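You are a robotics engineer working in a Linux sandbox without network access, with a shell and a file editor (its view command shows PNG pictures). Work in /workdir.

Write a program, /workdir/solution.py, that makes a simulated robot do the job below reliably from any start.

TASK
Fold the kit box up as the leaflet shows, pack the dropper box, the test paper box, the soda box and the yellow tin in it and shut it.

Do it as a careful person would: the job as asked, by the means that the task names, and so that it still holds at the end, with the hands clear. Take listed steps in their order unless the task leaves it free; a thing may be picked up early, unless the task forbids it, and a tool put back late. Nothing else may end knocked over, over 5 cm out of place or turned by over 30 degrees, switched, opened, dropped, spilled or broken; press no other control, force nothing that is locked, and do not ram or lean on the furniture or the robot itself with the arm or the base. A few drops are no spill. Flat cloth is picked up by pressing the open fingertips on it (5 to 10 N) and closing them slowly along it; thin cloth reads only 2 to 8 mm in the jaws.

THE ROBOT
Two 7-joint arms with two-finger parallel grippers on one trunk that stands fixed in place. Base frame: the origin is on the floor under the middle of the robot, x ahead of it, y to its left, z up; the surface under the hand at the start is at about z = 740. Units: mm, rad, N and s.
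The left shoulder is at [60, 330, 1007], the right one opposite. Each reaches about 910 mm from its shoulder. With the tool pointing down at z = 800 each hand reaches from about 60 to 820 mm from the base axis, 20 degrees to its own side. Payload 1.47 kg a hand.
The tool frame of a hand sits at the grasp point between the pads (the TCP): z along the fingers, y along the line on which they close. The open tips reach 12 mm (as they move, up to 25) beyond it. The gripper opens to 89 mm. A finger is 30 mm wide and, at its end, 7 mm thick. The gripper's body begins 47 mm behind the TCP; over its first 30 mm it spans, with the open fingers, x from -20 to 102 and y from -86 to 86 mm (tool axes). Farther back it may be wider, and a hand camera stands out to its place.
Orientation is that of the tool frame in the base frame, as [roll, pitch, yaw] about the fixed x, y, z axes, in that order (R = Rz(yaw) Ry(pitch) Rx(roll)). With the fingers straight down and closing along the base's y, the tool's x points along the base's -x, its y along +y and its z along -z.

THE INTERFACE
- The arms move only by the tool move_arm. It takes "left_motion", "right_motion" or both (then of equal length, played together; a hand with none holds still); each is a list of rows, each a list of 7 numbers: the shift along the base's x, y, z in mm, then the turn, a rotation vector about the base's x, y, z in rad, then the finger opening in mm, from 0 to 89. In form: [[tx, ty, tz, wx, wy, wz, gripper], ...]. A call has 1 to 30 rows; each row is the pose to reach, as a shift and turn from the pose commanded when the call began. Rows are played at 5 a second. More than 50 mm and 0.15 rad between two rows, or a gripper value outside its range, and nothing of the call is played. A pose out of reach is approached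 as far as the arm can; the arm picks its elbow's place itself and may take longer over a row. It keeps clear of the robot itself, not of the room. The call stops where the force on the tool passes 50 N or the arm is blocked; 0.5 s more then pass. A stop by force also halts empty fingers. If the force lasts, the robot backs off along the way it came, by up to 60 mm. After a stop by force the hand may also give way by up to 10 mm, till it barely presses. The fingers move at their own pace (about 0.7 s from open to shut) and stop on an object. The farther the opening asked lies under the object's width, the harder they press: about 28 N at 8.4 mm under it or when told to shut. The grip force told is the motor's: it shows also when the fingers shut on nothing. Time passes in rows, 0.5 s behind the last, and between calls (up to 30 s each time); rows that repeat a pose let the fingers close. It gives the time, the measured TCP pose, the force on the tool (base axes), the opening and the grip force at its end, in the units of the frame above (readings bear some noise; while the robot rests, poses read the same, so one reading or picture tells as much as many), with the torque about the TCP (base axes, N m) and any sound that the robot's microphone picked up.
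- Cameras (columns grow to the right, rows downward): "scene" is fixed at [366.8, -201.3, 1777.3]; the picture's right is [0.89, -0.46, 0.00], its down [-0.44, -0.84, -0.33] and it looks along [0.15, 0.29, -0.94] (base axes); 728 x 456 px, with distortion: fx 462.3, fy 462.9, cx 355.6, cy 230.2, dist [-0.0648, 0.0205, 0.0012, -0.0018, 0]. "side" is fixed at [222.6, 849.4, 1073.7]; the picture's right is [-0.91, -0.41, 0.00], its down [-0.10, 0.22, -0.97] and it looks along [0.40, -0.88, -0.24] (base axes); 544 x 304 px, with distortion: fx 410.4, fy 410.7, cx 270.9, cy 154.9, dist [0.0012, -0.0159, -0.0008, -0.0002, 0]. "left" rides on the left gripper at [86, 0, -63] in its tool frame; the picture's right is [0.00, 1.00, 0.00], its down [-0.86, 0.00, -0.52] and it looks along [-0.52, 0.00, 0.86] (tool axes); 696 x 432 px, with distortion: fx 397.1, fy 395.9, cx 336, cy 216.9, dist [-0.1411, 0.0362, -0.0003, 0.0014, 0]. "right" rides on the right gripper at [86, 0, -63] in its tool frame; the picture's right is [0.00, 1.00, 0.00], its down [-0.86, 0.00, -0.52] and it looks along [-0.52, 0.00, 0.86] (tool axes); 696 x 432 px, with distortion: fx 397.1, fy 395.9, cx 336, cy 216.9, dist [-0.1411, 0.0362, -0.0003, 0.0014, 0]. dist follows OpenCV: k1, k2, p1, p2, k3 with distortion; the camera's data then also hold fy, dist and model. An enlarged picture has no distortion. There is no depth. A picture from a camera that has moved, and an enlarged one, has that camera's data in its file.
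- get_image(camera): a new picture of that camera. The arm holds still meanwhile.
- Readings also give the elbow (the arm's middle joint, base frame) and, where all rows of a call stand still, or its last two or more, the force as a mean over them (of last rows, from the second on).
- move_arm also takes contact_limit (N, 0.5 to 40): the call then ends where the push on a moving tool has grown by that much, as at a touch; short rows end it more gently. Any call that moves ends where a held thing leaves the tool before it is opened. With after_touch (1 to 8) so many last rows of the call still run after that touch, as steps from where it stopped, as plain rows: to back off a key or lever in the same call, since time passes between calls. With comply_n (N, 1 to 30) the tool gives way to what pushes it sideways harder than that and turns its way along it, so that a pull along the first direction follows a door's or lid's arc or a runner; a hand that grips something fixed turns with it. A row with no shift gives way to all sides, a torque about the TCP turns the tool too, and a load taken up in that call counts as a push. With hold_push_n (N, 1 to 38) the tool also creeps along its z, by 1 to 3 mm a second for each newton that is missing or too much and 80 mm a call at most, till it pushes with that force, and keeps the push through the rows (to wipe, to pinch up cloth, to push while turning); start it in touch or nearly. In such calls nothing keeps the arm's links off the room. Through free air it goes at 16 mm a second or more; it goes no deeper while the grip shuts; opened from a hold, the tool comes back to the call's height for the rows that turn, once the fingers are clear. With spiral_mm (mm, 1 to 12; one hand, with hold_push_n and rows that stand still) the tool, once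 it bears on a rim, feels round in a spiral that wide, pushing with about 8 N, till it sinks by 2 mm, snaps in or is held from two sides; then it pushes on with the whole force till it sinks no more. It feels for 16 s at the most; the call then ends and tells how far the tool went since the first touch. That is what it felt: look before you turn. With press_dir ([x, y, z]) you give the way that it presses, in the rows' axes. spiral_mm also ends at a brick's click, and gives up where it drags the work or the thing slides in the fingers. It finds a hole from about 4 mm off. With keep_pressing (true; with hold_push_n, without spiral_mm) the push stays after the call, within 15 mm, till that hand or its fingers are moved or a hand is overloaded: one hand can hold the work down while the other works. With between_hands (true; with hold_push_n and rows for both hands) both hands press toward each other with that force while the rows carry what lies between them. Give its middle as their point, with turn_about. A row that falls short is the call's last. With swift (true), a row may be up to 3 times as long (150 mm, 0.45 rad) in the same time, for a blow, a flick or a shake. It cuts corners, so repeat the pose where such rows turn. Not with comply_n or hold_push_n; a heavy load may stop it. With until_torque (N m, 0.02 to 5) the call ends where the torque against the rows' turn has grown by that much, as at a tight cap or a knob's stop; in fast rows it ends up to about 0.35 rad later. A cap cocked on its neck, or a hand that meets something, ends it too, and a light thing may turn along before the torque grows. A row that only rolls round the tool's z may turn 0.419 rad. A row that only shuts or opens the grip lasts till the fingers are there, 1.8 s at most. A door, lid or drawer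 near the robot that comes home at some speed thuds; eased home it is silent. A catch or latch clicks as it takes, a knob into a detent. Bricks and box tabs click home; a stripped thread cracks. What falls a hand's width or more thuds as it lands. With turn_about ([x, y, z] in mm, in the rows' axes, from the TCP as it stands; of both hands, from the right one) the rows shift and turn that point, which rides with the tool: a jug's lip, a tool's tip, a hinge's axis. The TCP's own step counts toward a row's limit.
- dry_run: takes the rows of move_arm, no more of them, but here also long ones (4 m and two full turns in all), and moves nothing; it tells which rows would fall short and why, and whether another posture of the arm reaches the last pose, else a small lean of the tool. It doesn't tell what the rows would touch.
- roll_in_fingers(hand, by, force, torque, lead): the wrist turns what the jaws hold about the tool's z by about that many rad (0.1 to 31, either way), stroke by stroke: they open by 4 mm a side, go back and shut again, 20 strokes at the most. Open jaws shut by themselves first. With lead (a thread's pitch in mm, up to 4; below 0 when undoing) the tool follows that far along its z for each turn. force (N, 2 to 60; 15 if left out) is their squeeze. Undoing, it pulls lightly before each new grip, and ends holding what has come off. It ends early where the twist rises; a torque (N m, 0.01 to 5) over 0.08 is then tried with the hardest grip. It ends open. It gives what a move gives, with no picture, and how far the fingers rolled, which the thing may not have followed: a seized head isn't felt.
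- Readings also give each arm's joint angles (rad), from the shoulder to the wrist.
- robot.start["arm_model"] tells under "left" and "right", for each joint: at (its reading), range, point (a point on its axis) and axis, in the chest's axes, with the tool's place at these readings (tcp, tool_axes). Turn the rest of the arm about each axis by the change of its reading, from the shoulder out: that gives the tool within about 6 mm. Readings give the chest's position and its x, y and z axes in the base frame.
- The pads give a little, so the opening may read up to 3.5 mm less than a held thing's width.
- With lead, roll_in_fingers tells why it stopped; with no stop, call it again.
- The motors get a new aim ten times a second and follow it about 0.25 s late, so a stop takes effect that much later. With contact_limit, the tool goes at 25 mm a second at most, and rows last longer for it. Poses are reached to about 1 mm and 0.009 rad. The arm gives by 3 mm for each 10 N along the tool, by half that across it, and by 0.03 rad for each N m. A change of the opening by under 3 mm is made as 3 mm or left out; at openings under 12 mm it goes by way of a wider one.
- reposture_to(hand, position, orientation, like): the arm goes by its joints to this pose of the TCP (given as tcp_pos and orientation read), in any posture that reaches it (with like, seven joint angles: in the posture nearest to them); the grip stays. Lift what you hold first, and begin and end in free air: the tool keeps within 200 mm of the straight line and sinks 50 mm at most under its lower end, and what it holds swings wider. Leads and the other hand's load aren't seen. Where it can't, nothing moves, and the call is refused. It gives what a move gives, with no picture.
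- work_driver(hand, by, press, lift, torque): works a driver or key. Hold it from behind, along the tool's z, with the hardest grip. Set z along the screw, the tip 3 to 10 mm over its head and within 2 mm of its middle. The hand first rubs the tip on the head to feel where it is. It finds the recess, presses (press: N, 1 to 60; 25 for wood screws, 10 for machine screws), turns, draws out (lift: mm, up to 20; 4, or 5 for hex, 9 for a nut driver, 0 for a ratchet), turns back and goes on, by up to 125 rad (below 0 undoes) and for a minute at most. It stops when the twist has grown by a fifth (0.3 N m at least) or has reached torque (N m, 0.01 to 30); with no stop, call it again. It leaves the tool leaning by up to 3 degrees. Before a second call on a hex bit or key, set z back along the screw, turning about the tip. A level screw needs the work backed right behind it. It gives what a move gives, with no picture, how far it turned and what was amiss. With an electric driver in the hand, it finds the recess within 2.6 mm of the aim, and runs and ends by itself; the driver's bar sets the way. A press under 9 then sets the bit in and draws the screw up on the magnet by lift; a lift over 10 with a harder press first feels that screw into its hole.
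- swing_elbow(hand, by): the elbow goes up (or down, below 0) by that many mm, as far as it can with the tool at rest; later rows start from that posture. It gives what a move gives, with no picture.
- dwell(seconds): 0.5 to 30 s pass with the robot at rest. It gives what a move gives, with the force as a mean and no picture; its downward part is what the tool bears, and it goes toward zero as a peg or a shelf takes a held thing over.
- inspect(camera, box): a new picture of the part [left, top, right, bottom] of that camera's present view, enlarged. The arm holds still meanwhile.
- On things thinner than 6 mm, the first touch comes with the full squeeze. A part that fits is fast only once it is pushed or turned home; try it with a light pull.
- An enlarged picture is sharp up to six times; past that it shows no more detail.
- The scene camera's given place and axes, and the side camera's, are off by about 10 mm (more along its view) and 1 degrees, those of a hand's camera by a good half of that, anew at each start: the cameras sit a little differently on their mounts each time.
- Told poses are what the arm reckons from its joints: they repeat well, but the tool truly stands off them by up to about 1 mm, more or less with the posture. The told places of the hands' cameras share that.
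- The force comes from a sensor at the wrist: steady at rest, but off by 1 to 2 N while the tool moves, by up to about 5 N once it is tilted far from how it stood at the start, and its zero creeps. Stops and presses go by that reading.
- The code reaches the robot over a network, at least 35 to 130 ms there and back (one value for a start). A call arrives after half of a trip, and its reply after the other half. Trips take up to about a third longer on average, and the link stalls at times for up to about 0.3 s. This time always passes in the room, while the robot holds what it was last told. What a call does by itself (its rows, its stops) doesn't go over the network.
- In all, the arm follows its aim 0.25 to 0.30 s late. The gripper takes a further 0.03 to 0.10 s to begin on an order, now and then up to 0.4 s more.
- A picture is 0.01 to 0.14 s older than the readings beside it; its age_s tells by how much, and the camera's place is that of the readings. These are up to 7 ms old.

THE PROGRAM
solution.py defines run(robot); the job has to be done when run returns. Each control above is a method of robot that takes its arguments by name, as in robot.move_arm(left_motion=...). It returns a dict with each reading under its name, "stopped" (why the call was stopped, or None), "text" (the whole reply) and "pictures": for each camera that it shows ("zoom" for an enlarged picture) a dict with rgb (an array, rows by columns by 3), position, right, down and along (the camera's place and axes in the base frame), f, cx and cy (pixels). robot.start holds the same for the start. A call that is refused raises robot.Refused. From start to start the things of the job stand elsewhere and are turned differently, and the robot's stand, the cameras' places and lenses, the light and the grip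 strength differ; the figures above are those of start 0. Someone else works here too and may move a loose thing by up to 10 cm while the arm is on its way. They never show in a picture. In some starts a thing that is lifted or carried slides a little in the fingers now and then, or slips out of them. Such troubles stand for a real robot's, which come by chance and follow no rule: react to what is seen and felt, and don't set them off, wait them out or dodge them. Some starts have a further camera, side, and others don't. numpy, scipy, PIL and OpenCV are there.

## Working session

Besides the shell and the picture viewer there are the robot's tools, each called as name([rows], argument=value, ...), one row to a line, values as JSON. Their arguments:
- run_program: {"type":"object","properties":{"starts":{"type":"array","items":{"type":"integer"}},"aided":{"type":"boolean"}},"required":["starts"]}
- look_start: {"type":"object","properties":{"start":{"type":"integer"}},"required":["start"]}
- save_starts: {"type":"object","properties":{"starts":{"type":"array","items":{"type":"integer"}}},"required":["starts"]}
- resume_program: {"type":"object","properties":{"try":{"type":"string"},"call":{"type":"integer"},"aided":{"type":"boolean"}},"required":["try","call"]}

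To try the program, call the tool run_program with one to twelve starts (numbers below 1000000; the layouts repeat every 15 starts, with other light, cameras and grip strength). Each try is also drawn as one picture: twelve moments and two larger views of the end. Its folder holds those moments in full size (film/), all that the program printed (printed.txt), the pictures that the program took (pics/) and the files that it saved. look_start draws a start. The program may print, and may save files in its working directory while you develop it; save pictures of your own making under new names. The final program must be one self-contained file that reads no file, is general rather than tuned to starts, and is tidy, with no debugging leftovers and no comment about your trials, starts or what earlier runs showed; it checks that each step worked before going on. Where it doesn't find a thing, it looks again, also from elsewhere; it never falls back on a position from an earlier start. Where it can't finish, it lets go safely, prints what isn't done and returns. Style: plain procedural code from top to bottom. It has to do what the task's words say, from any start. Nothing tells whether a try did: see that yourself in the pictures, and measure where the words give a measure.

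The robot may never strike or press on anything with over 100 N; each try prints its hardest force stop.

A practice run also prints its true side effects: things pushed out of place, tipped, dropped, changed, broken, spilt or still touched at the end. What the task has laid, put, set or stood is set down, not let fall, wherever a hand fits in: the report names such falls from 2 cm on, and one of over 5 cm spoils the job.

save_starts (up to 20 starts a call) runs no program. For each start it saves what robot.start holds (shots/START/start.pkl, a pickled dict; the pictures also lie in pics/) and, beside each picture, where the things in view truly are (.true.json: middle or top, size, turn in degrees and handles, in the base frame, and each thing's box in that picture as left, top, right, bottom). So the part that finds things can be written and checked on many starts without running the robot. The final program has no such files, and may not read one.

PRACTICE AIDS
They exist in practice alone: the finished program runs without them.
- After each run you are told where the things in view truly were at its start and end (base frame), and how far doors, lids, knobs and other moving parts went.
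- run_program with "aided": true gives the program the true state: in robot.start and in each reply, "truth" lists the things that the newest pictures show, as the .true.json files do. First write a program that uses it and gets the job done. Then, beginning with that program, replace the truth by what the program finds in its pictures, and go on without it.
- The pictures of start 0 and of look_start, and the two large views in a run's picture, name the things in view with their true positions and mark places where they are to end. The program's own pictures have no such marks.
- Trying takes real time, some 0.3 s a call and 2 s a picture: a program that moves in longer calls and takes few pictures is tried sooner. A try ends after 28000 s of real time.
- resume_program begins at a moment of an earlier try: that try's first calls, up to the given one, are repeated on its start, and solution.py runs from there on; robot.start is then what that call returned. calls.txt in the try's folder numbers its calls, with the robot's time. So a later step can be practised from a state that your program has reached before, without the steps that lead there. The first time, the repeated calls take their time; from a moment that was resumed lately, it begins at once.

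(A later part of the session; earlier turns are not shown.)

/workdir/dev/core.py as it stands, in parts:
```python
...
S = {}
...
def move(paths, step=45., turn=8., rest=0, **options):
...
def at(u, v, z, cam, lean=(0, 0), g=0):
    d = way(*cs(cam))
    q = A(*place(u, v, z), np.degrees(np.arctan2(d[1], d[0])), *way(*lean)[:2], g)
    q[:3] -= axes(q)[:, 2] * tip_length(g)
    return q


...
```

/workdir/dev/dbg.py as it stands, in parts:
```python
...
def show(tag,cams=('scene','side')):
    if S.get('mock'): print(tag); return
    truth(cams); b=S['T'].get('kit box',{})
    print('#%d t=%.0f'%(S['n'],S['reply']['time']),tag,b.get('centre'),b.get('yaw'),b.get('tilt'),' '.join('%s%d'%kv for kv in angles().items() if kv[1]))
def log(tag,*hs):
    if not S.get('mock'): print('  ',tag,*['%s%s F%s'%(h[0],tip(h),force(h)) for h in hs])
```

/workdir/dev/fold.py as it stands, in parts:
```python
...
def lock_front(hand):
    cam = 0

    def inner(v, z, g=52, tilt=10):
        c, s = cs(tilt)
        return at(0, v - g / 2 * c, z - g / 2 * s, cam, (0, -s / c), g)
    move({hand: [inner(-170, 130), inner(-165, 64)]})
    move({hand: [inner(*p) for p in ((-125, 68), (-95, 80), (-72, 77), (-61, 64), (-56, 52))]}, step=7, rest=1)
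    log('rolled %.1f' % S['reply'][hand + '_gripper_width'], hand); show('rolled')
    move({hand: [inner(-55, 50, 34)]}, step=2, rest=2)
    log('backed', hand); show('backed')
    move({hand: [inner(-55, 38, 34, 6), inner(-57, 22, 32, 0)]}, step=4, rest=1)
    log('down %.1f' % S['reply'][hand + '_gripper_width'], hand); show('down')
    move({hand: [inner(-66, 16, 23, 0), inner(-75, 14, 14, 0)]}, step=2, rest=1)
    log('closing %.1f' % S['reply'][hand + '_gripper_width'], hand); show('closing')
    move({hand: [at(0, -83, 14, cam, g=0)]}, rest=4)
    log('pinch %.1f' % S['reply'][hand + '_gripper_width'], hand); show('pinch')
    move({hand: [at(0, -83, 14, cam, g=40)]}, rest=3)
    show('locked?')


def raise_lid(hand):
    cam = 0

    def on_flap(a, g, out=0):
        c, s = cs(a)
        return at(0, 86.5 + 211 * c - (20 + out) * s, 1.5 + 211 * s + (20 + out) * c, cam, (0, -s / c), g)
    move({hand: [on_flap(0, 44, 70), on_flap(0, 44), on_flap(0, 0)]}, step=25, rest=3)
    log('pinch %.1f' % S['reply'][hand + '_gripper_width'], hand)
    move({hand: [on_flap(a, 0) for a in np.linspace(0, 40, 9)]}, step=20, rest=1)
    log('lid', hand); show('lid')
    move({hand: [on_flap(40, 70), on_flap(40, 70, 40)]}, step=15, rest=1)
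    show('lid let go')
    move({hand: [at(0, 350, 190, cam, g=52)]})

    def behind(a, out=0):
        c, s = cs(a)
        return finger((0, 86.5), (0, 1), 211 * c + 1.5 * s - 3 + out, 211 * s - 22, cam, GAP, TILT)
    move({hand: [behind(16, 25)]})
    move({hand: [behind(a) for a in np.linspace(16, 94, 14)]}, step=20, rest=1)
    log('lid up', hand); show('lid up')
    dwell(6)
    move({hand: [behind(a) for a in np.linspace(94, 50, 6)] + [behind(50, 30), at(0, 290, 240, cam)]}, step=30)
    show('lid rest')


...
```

resume_program(try="020_start5", call=105, aided=true)

```text
start 5: the program ran to its end; ended at 197 s after 22 calls; force stops 0; side effects: kit box is still touched; picture: runs/021_start5/film.png
truly, at the start (base frame, mm): kit box middle [631.0, 114.0, 741.0], turned -177.0 degrees; dropper box middle [666.0, -342.0, 750.0], turned -174.0 degrees; kit box inside top [631.0, 112.0, 743.0], turned -177.0 degrees; test paper box middle [488.0, 331.0, 749.0], turned -132.0 degrees; soda box middle [462.0, -425.0, 750.0], turned -86.0 degrees; yellow tin middle [768.0, 315.0, 749.0], turned -132.0 degrees; kit box right front ear middle [520.0, 221.0, 741.0], turned to -0.0 degrees (shut 90.0, open 0.0); kit box right side middle [525.0, 109.0, 741.0], turned to 0.0 degrees (shut 90.0, open 0.0); kit box right lid wing middle [545.0, -110.0, 741.0], turned to 0.0 degrees (shut 90.0, open 0.0); kit box front wall middle [625.0, 224.0, 741.0], turned to -0.0 degrees (shut 90.0, open 0.0); kit box right back ear middle [530.0, -1.0, 741.0], turned to 0.0 degrees (shut 90.0, open 0.0); kit box wall top middle [624.0, 252.0, 741.0], turned to -0.0 degrees (shut 90.0, open 0.0); kit box inner wall middle [623.0, 279.0, 741.0],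 turned to 0.0 degrees (shut 90.0, open 0.0); kit box lid flap middle [646.0, -203.0, 741.0], turned to 0.0 degrees (shut 90.0, open 0.0); kit box lid middle [641.0, -102.0, 741.0], turned to 0.0 degrees (shut 90.0, open 0.0); kit box back wall middle [636.0, 3.0, 741.0], turned to -0.0 degrees (shut 90.0, open 0.0)
truly, at the end (base frame, mm): kit box middle [600.0, 74.0, 741.0], turned -180.0 degrees; dropper box middle [666.0, -342.0, 750.0], turned -174.0 degrees; kit box inside top [600.0, 72.0, 743.0], turned -180.0 degrees; test paper box middle [488.0, 331.0, 749.0], turned -132.0 degrees; soda box middle [462.0, -425.0, 750.0], turned -86.0 degrees; yellow tin middle [768.0, 315.0, 749.0], turned -132.0 degrees; kit box inner wall middle [599.0, 170.0, 800.0], turned to 36.2 degrees (shut 90.0, open 0.0); kit box back wall middle [601.0, -37.0, 742.0], turned to 0.4 degrees (shut 90.0, open 0.0); kit box wall top middle [599.0, 190.0, 782.0], turned to 54.1 degrees (shut 90.0, open 0.0); kit box right side middle [515.0, 73.0, 765.0], turned to 80.9 degrees (shut 90.0, open 0.0); kit box left side middle [686.0, 74.0, 765.0], turned to 79.6 degrees (shut 90.0, open 0.0); kit box right back ear middle [515.0, -37.0, 765.0], turned to -1.0 degrees (shut 90.0, open 0.0); kit box left back ear middle [688.0, -36.0, 765.0], turned to -1.2 degrees (shut 90.0, open 0.0); kit box front wall middle [599.0, 176.0, 760.0], turned to 50.8 degrees (shut 90.0, open 0.0); kit box right front ear middle [543.0, 159.0, 770.0], turned to 85.2 degrees (shut 90.0, open 0.0); kit box left front ear middle [657.0, 159.0, 770.0], turned to 86.8 degrees (shut 90.0, open 0.0)
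truly, parts that move: kit box right front ear turns from 90 (shut) to 0 (open) degrees: -0 at the start, -3.2 to 146.6 on the way, 85.2 at the end; kit box right side turns from 90 (shut) to 0 (open) degrees: 0 at the start, 0 to 136 on the way, 80.9 at the end; kit box right lid wing turns from 90 (shut) to 0 (open) degrees: 0 at the start, 0 to 0.2 on the way, 0.2 at the end; kit box front wall turns from 90 (shut) to 0 (open) degrees: -0 at the start, -0 to 91.4 on the way, 50.8 at the end; kit box right back ear turns from 90 (shut) to 0 (open) degrees: 0 at the start, -3.2 to 0.1 on the way, -1 at the end; kit box wall top turns from 90 (shut) to 0 (open) degrees: -0 at the start, -0 to 96.1 on the way, 54.1 at the end; kit box inner wall turns from 90 (shut) to 0 (open) degrees: 0 at the start, -6.6 to 66.3 on the way, 36.2 at the end; kit box lid flap turns from 90 (shut) to 0 (open) degrees: 0 at the start, 0 to 0.2 on the way, 0.2 at the end
   rolled 52.0 l[  0.8 -79.2  51. ] F[-1.7  0.1  6.1]
#6 t=183 rolled [600.0, 73.0, 741.0] -179.0 0 sR85 sL85 fR107 fL109 bR-1 bL-1 FW91 WT71 IW11
   backed l[  0.6 -70.4  48.3] F[-1.1 -0.   4.3]
#9 t=185 backed [600.0, 73.0, 741.0] -179.0 0 sR88 sL88 fR105 fL107 bR-1 bL-1 FW90 WT79 IW11
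   #10 stopped: stopped in row 8 (left hand): the held thing left the tool; the commanded pose is now the measured one
   down 33.1 l[  0.4 -71.7  23.4] F[ 1.1 -0.6  0.7]
#12 t=188 down [600.0, 73.0, 741.0] -180.0 0 sR90 sL90 fR90 fL90 bR-1 bL-1 FW90 WT96 IW41
   closing 20.9 l[  0.6 -78.   18.7] F[0.5 3.3 6.2]
#15 t=191 closing [600.0, 73.0, 741.0] -180.0 0 sR90 sL90 fR90 fL90 bR-1 bL-1 FW89 WT96 IW63
   pinch 20.3 l[  0.6 -78.2  18.7] F[-3.5  3.4  9.3]
#18 t=193 pinch [600.0, 73.0, 741.0] -180.0 0 sR90 sL90 fR90 fL90 bR-1 bL-1 FW89 WT94 IW66
#21 t=196 locked? [600.0, 74.0, 741.0] -180.0 0 sR89 sL89 fR90 fL90 bR-1 bL-1 FW88 WT89 IW65
```

```bash
cd /workdir; python3 - <<'E'
s=open('dev/fold.py').read()
a=s.index("    move({hand: [inner(-66, 16, 23, 0)"); b=s.index("def raise_lid")
s=s[:a]+'''    for v, z, g in ((-62, 21, 27), (-68, 22, 21), (-73, 23, 16), (-77, 23, 11)):
        move({hand: [inner(v, z, g, 0)]}, step=2, rest=2)
        log('closing %.1f' % S['reply'][hand + '_gripper_width'], hand); show('closing')
    move({hand: [at(0, -83, 22, cam, g=0)]}, rest=4)
    log('pinch %.1f' % S['reply'][hand + '_gripper_width'], hand); show('pinch')
    move({hand: [at(0, -83, 12, cam, g=0)]}, step=2, rest=2)
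    log('seat %.1f' % S['reply'][hand + '_gripper_width'], hand); show('seat')
    move({hand: [at(0, -83, 20, cam, g=60)]}, rest=3)
    show('locked?')


'''+s[b:]
open('dev/fold.py','w').write(s)
E
cat dev/core.py dev/dbg.py dev/fold.py dev/x2.py > solution.py
```

```text
(no output)
```

resume_program(try="020_start5", call=105, aided=true)

```text
start 5: the program ran to its end; ended at 204 s after 34 calls; force stops 0; side effects: kit box is still touched; picture: runs/022_start5/film.png
truly, at the start (base frame, mm): kit box middle [631.0, 114.0, 741.0], turned -177.0 degrees; dropper box middle [666.0, -342.0, 750.0], turned -174.0 degrees; kit box inside top [631.0, 112.0, 743.0], turned -177.0 degrees; test paper box middle [488.0, 331.0, 749.0], turned -132.0 degrees; soda box middle [462.0, -425.0, 750.0], turned -86.0 degrees; yellow tin middle [768.0, 315.0, 749.0], turned -132.0 degrees; kit box right front ear middle [520.0, 221.0, 741.0], turned to -0.0 degrees (shut 90.0, open 0.0); kit box right side middle [525.0, 109.0, 741.0], turned to 0.0 degrees (shut 90.0, open 0.0); kit box right lid wing middle [545.0, -110.0, 741.0], turned to 0.0 degrees (shut 90.0, open 0.0); kit box front wall middle [625.0, 224.0, 741.0], turned to -0.0 degrees (shut 90.0, open 0.0); kit box right back ear middle [530.0, -1.0, 741.0], turned to 0.0 degrees (shut 90.0, open 0.0); kit box wall top middle [624.0, 252.0, 741.0], turned to -0.0 degrees (shut 90.0, open 0.0); kit box inner wall middle [623.0, 279.0, 741.0], turned to 0.0 degrees (shut 90.0, open 0.0); kit box lid flap middle [646.0, -203.0, 741.0], turned to 0.0 degrees (shut 90.0, open 0.0); kit box lid middle [641.0, -102.0, 741.0], turned to 0.0 degrees (shut 90.0, open 0.0); kit box back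 wall middle [636.0, 3.0, 741.0], turned to -0.0 degrees (shut 90.0, open 0.0)
truly, at the end (base frame, mm): kit box middle [600.0, 74.0, 741.0], turned -179.0 degrees; dropper box middle [666.0, -342.0, 750.0], turned -174.0 degrees; kit box inside top [600.0, 72.0, 743.0], turned -179.0 degrees; test paper box middle [488.0, 331.0, 749.0], turned -132.0 degrees; soda box middle [462.0, -425.0, 750.0], turned -86.0 degrees; yellow tin middle [768.0, 315.0, 749.0], turned -132.0 degrees; kit box back wall middle [601.0, -37.0, 742.0], turned to 0.4 degrees (shut 90.0, open 0.0); kit box inner wall middle [599.0, 170.0, 799.0], turned to 38.4 degrees (shut 90.0, open 0.0); kit box wall top middle [599.0, 190.0, 782.0], turned to 55.7 degrees (shut 90.0, open 0.0); kit box right side middle [515.0, 73.0, 765.0], turned to 80.9 degrees (shut 90.0, open 0.0); kit box left side middle [686.0, 75.0, 765.0], turned to 79.6 degrees (shut 90.0, open 0.0); kit box right back ear middle [516.0, -37.0, 765.0], turned to -1.0 degrees (shut 90.0, open 0.0); kit box left back ear middle [688.0, -35.0, 765.0], turned to -1.2 degrees (shut 90.0, open 0.0); kit box front wall middle [599.0, 176.0, 760.0], turned to 50.6 degrees (shut 90.0, open 0.0); kit box left front ear middle [656.0, 159.0, 770.0], turned to 86.8 degrees (shut 90.0, open 0.0); kit box right front ear middle [543.0, 159.0, 770.0], turned to 85.2 degrees (shut 90.0, open 0.0)
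truly, parts that move: kit box right front ear turns from 90 (shut) to 0 (open) degrees: -0 at the start, -0 to 105.8 on the way, 85.2 at the end; kit box right side turns from 90 (shut) to 0 (open) degrees: 0 at the start, 0 to 90.1 on the way, 80.9 at the end; kit box right lid wing turns from 90 (shut) to 0 (open) degrees: 0 at the start, 0 to 0 on the way, 0 at the end; kit box front wall turns from 90 (shut) to 0 (open) degrees: -0 at the start, -0 to 90.6 on the way, 50.6 at the end; kit box right back ear turns from 90 (shut) to 0 (open) degrees: 0 at the start, -1 to 0 on the way, -1 at the end; kit box wall top turns from 90 (shut) to 0 (open) degrees: -0 at the start, -0 to 97.3 on the way, 55.7 at the end; kit box inner wall turns from 90 (shut) to 0 (open) degrees: 0 at the start, 0 to 69.7 on the way, 38.4 at the end; kit box lid flap turns from 90 (shut) to 0 (open) degrees: 0 at the start, 0 to 0 on the way, 0 at the end
   rolled 52.4 l[  1.1 -78.8  51.6] F[-1.7  0.7  5.5]
#6 t=184 rolled [600.0, 73.0, 741.0] -179.0 0 sR85 sL84 fR106 fL108 bR-1 bL-1 FW91 WT72 IW11
   backed l[  0.9 -70.9  50.1] F[-1.5 -0.9  4.8]
#9 t=186 backed [600.0, 73.0, 741.0] -179.0 0 sR87 sL86 fR104 fL106 bR-1 bL-1 FW89 WT78 IW10
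   #10 stopped: stopped in row 8 (left hand): the held thing left the tool; the commanded pose is now the measured one
   down 32.8 l[  0.9 -71.7  24.6] F[ 1.  -0.4  0.8]
#12 t=189 down [600.0, 73.0, 741.0] -180.0 0 sR90 sL90 fR91 fL91 bR-1 bL-1 FW90 WT96 IW40
   closing 28.1 l[  0.8 -74.2  23.5] F[-0.6 -0.1  5.2]
#15 t=191 closing [600.0, 73.0, 741.0] -180.0 0 sR90 sL90 fR90 fL90 bR-1 bL-1 FW89 WT97 IW46
   closing 22.3 l[  0.8 -77.3  22.7] F[1.9 1.3 2.6]
#18 t=192 closing [600.0, 73.0, 741.0] -180.0 0 sR90 sL90 fR90 fL90 bR-1 bL-1 FW89 WT97 IW56
   closing 19.6 l[  0.6 -79.   22.6] F[2.3 2.2 1.3]
#21 t=194 closing [600.0, 73.0, 741.0] -179.0 0 sR90 sL90 fR90 fL90 bR-1 bL-1 FW89 WT96 IW63
   closing 18.7 l[  0.2 -79.5  22.8] F[2.3 4.  0.5]
#24 t=195 closing [600.0, 74.0, 741.0] -179.0 0 sR90 sL90 fR90 fL90 bR-1 bL-1 FW89 WT94 IW66
   pinch 18.4 l[  0.1 -79.7  22.9] F[0.9 3.5 2.1]
#27 t=198 pinch [600.0, 74.0, 741.0] -179.0 0 sR90 sL90 fR90 fL90 bR-1 bL-1 FW89 WT92 IW69
   seat 18.4 l[  0.1 -79.9  22.9] F[-7.4  0.6 20.7]
#30 t=200 seat [600.0, 74.0, 741.0] -179.0 0 sR90 sL90 fR90 fL90 bR-1 bL-1 FW89 WT91 IW70
#33 t=202 locked? [600.0, 74.0, 741.0] -179.0 0 sR89 sL89 fR89 fL89 bR-1 bL-1 FW87 WT85 IW55
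```

```bash
cd /workdir && cat dev/core.py && cat dev/dbg.py
```

```text
import numpy as np
from scipy.spatial.transform import Rotation

S = {}


def A(*a):
    return np.array(a, float)


def unit(v):
    return np.asarray(v, float) / np.linalg.norm(v)


def cs(deg):
    return A(np.cos(np.radians(deg)), np.sin(np.radians(deg)))


def tip_length(g):
    return np.sqrt(55 ** 2 - (g / 2 - 9) ** 2) - 29.9


def lean_turn(lean):
    n = np.linalg.norm(lean)
    return Rotation.from_rotvec(A(-lean[1], lean[0], 0) * (np.arctan(n) / n if n > 1e-9 else 0)).as_matrix()


def axes(q):
    c, s = cs(q[3])
    return lean_turn(q[4:6]) @ np.array([[c, s, 0], [s, -c, 0], [0, 0, -1]])


def wrap(hand, heading):
    low = -140 if hand == 'right' else 140
    return (heading - low) % 360 + low


def measured(hand):
    r = S['reply']
    R = Rotation.from_euler('xyz', r[hand + '_orientation']).as_matrix()
    lean = R[:2, 2] / R[2, 2]
    x = lean_turn(lean).T @ R[:, 0]
    return A(*r[hand + '_tcp_pos'], wrap(hand, np.degrees(np.arctan2(x[1], x[0]))), *lean, S['aim'][hand][6])


def rebase(hand):
    S['aim'][hand] = measured(hand)


def tip_of(q):
    return q[:3] + axes(q)[:, 2] * tip_length(q[6])


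def move(paths, step=45., turn=8., rest=0, **options):
    now = {h: S['aim'][h].copy() for h in paths}
    rows = {h: [] for h in paths}
    for i in range(max(map(len, paths.values()))):
        goal = {h: path[min(i, len(path) - 1)].copy() for h, path in paths.items()}
        n = 1
        for h in paths:
            goal[h][3] = wrap(h, goal[h][3])
            d = goal[h] - now[h]
            n = max(n, np.linalg.norm(d[:3]) / step, np.hypot(d[3], np.degrees(np.linalg.norm(d[4:6]))) / turn)
        n = int(np.ceil(n - 1e-6))
        for h in paths:
            rows[h] += [now[h] + (goal[h] - now[h]) * k / n for k in range(1, n + 1)]
        now = goal
    for h in paths:
        rows[h] += [now[h]] * rest
    for a in range(0, len(rows[h]), 30):
        motion = {}
        for h in paths:
            q0 = S['aim'][h]
            motion[h + '_motion'] = [[*(q[:3] - q0[:3]).tolist(),
                                      *Rotation.from_matrix(axes(q) @ axes(q0).T).as_rotvec().tolist(),
                                      float(np.clip(q[6], 0, 89))] for q in rows[h][a:a + 30]]
            S['aim'][h] = rows[h][a:a + 30][-1].copy()
        S['reply'] = S['robot'].move_arm(**motion, **options)
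        trace(paths, options)
        if S['reply']['stopped']:
            for h in paths:
                rebase(h)
            break
    return S['reply']['stopped']


def place(u, v, z):
    return S['origin'] + S['frame'] @ A(u, v, z)


def way(u, v, z=0):
    return S['frame'] @ A(u, v, z)


def at(u, v, z, cam, lean=(0, 0), g=0):
    d = way(*cs(cam))
    q = A(*place(u, v, z), np.degrees(np.arctan2(d[1], d[0])), *way(*lean)[:2], g)
    q[:3] -= axes(q)[:, 2] * tip_length(g)
    return q


def shifted(hand, d, g=None):
    q = S['aim'][hand].copy()
    q[:3] += d
    if g is not None:
        q[6] = g
    return q


def tip(hand):
    q = measured(hand)
    q[6] = S['reply'][hand + '_gripper_width']
    return S['frame'].T @ (tip_of(q) - S['origin'])


def force(hand):
    return S['frame'].T @ A(*S['reply'][hand + '_wrist_force'])


def begin(robot):
    S.update(robot=robot, reply=robot.start)
    S['aim'] = {h: A(0, 0, 0, 0, 0, 0, robot.start[h + '_gripper_width']) for h in ('left', 'right')}
    rebase('left')
    rebase('right')


def set_box(x, y, yaw):
    v = A(*cs(yaw + 90), 0)
    if 'mirror' not in S:
        S['mirror'] = 1 if v[1] > 0 else -1
        S['F'], S['L'] = ('right', 'left')[::S['mirror']]
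    S['origin'] = A(x, y, S.get('table', 740.))
    S['frame'] = np.column_stack([S['mirror'] * A(*cs(yaw), 0), v, A(0, 0, 1)])
    S['yaw'] = yaw

# ---------------- development aids ----------------
import json
from PIL import Image
np.set_printoptions(precision=1, suppress=True, linewidth=200)
S['n']=0; S['T']={}
def note(r):
    for t in (r.get('truth') or []): S['T'][t['name']]=t
def trace(paths,options):
    S['n']+=1; r=S['reply']
    if r['stopped'] and 'changed by as much' not in r['stopped']: print('   #%d stopped:'%S['n'],r['stopped'][:150])
    for line in r.get('text','').split('\n'):
        if 'sound' in line.lower() or 'microphone' in line.lower(): print('   #%d'%S['n'],line[:150])
    if not r['stopped'] and 'hold_push_n' not in options:
        for h in paths:
            e=np.linalg.norm(measured(h)[:3]-S['aim'][h][:3])
            if e>12 and not S.get('loose'): print('   #%d SHORT'%S['n'],h,round(e,1))
def pic(cam,name=None,box=None):
    S['n']+=1
    r=S['robot'].inspect(camera=cam,box=[int(b) for b in box]) if box is not None else S['robot'].get_image(camera=cam)
    note(r)
    P=r['pictures']['zoom' if box is not None else cam]
    if name and P is not None:
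        Image.fromarray(np.asarray(P['rgb'])).save(name+'.png')
        json.dump({k:(np.asarray(v).tolist()) for k,v in P.items() if k!='rgb'},open(name+'.json','w'))
    return P
def dproj(P,X):
    X=np.asarray(X,float)-np.asarray(P['position'])
    z=X@np.asarray(P['along']); x=X@np.asarray(P['right'])/z; y=X@np.asarray(P['down'])/z
    return np.stack([P['f']*x+P['cx'],P.get('fy',P['f'])*y+P['cy']],-1)
def zoom(cam,X,size,name):
    if S.get('mock'): return
    P=S.get('cam_'+cam)
    if P is None or cam in('left','right'): P=S['cam_'+cam]=pic(cam)
    H,W=P['rgb'].shape[:2]
    u,v=dproj(P,X); w=size/2*P['f']/((np.asarray(X)-P['position'])@P['along'])
    hh=min(w,H/2); ww=hh*W/H
    u=np.clip(u,ww,W-ww); v=np.clip(v,hh,H-hh)
    return pic(cam,name,[u-ww,v-hh,u+ww,v+hh])
def dwell(t):
    S['n']+=1; S['reply']=S['robot'].dwell(seconds=t)
SHORT={'right side':'sR','left side':'sL','right front ear':'fR','left front ear':'fL','right back ear':'bR','left back ear':'bL','front wall':'FW','wall top':'WT','inner wall':'IW','back wall':'BW','lid':'LID','lid flap':'FL','right lid wing':'wR','left lid wing':'wL'}
def truth(cams=('scene','side')):
    S['T']={}
    for c in cams: pic(c)
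def angles(): return {s:round(S['T']['kit box '+n]['now']) for n,s in SHORT.items() if 'kit box '+n in S['T']}
def true_box(fresh=True):
    if S.get('mock'): return
    if fresh: truth()
    a=angles(); T=S['T']
    loc={'right side':(81.5,0),'left side':(-81.5,0),'front wall':(0,-86.6),'back wall':(0,86.5)}
    if abs(a.get('BW',9))<3:
        loc['lid']=(0,134.8)
        if abs(a.get('LID',9))<3: loc.update({'lid flap':(0,297.4),'left lid wing':(-77,216.2),'right lid wing':(77,216.2)})
    if abs(a.get('FW',9))<3: loc['wall top']=(0,-134.8)
    P=[(0,0)]; Q=[T['kit box']['centre'][:2]]
    for n,p in loc.items():
        if 'kit box '+n in T: P.append(p); Q.append(T['kit box '+n]['pivot'][:2])
    P=np.array(P)@[1,1j]; Q=np.array(Q)@[1,1j]
    z=np.sum((Q-Q.mean())*np.conj(P-P.mean()))+4000*np.exp(1j*np.radians(T['kit box']['yaw'])); z/=abs(z); o=Q.mean()-z*P.mean()
    set_box(o.real,o.imag,np.degrees(np.angle(z)))
def show(tag,cams=('scene','side')):
    if S.get('mock'): print(tag); return
    truth(cams); b=S['T'].get('kit box',{})
    print('#%d t=%.0f'%(S['n'],S['reply']['time']),tag,b.get('centre'),b.get('yaw'),b.get('tilt'),' '.join('%s%d'%kv for kv in angles().items() if kv[1]))
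def log(tag,*hs):
    if not S.get('mock'): print('  ',tag,*['%s%s F%s'%(h[0],tip(h),force(h)) for h in hs])
```

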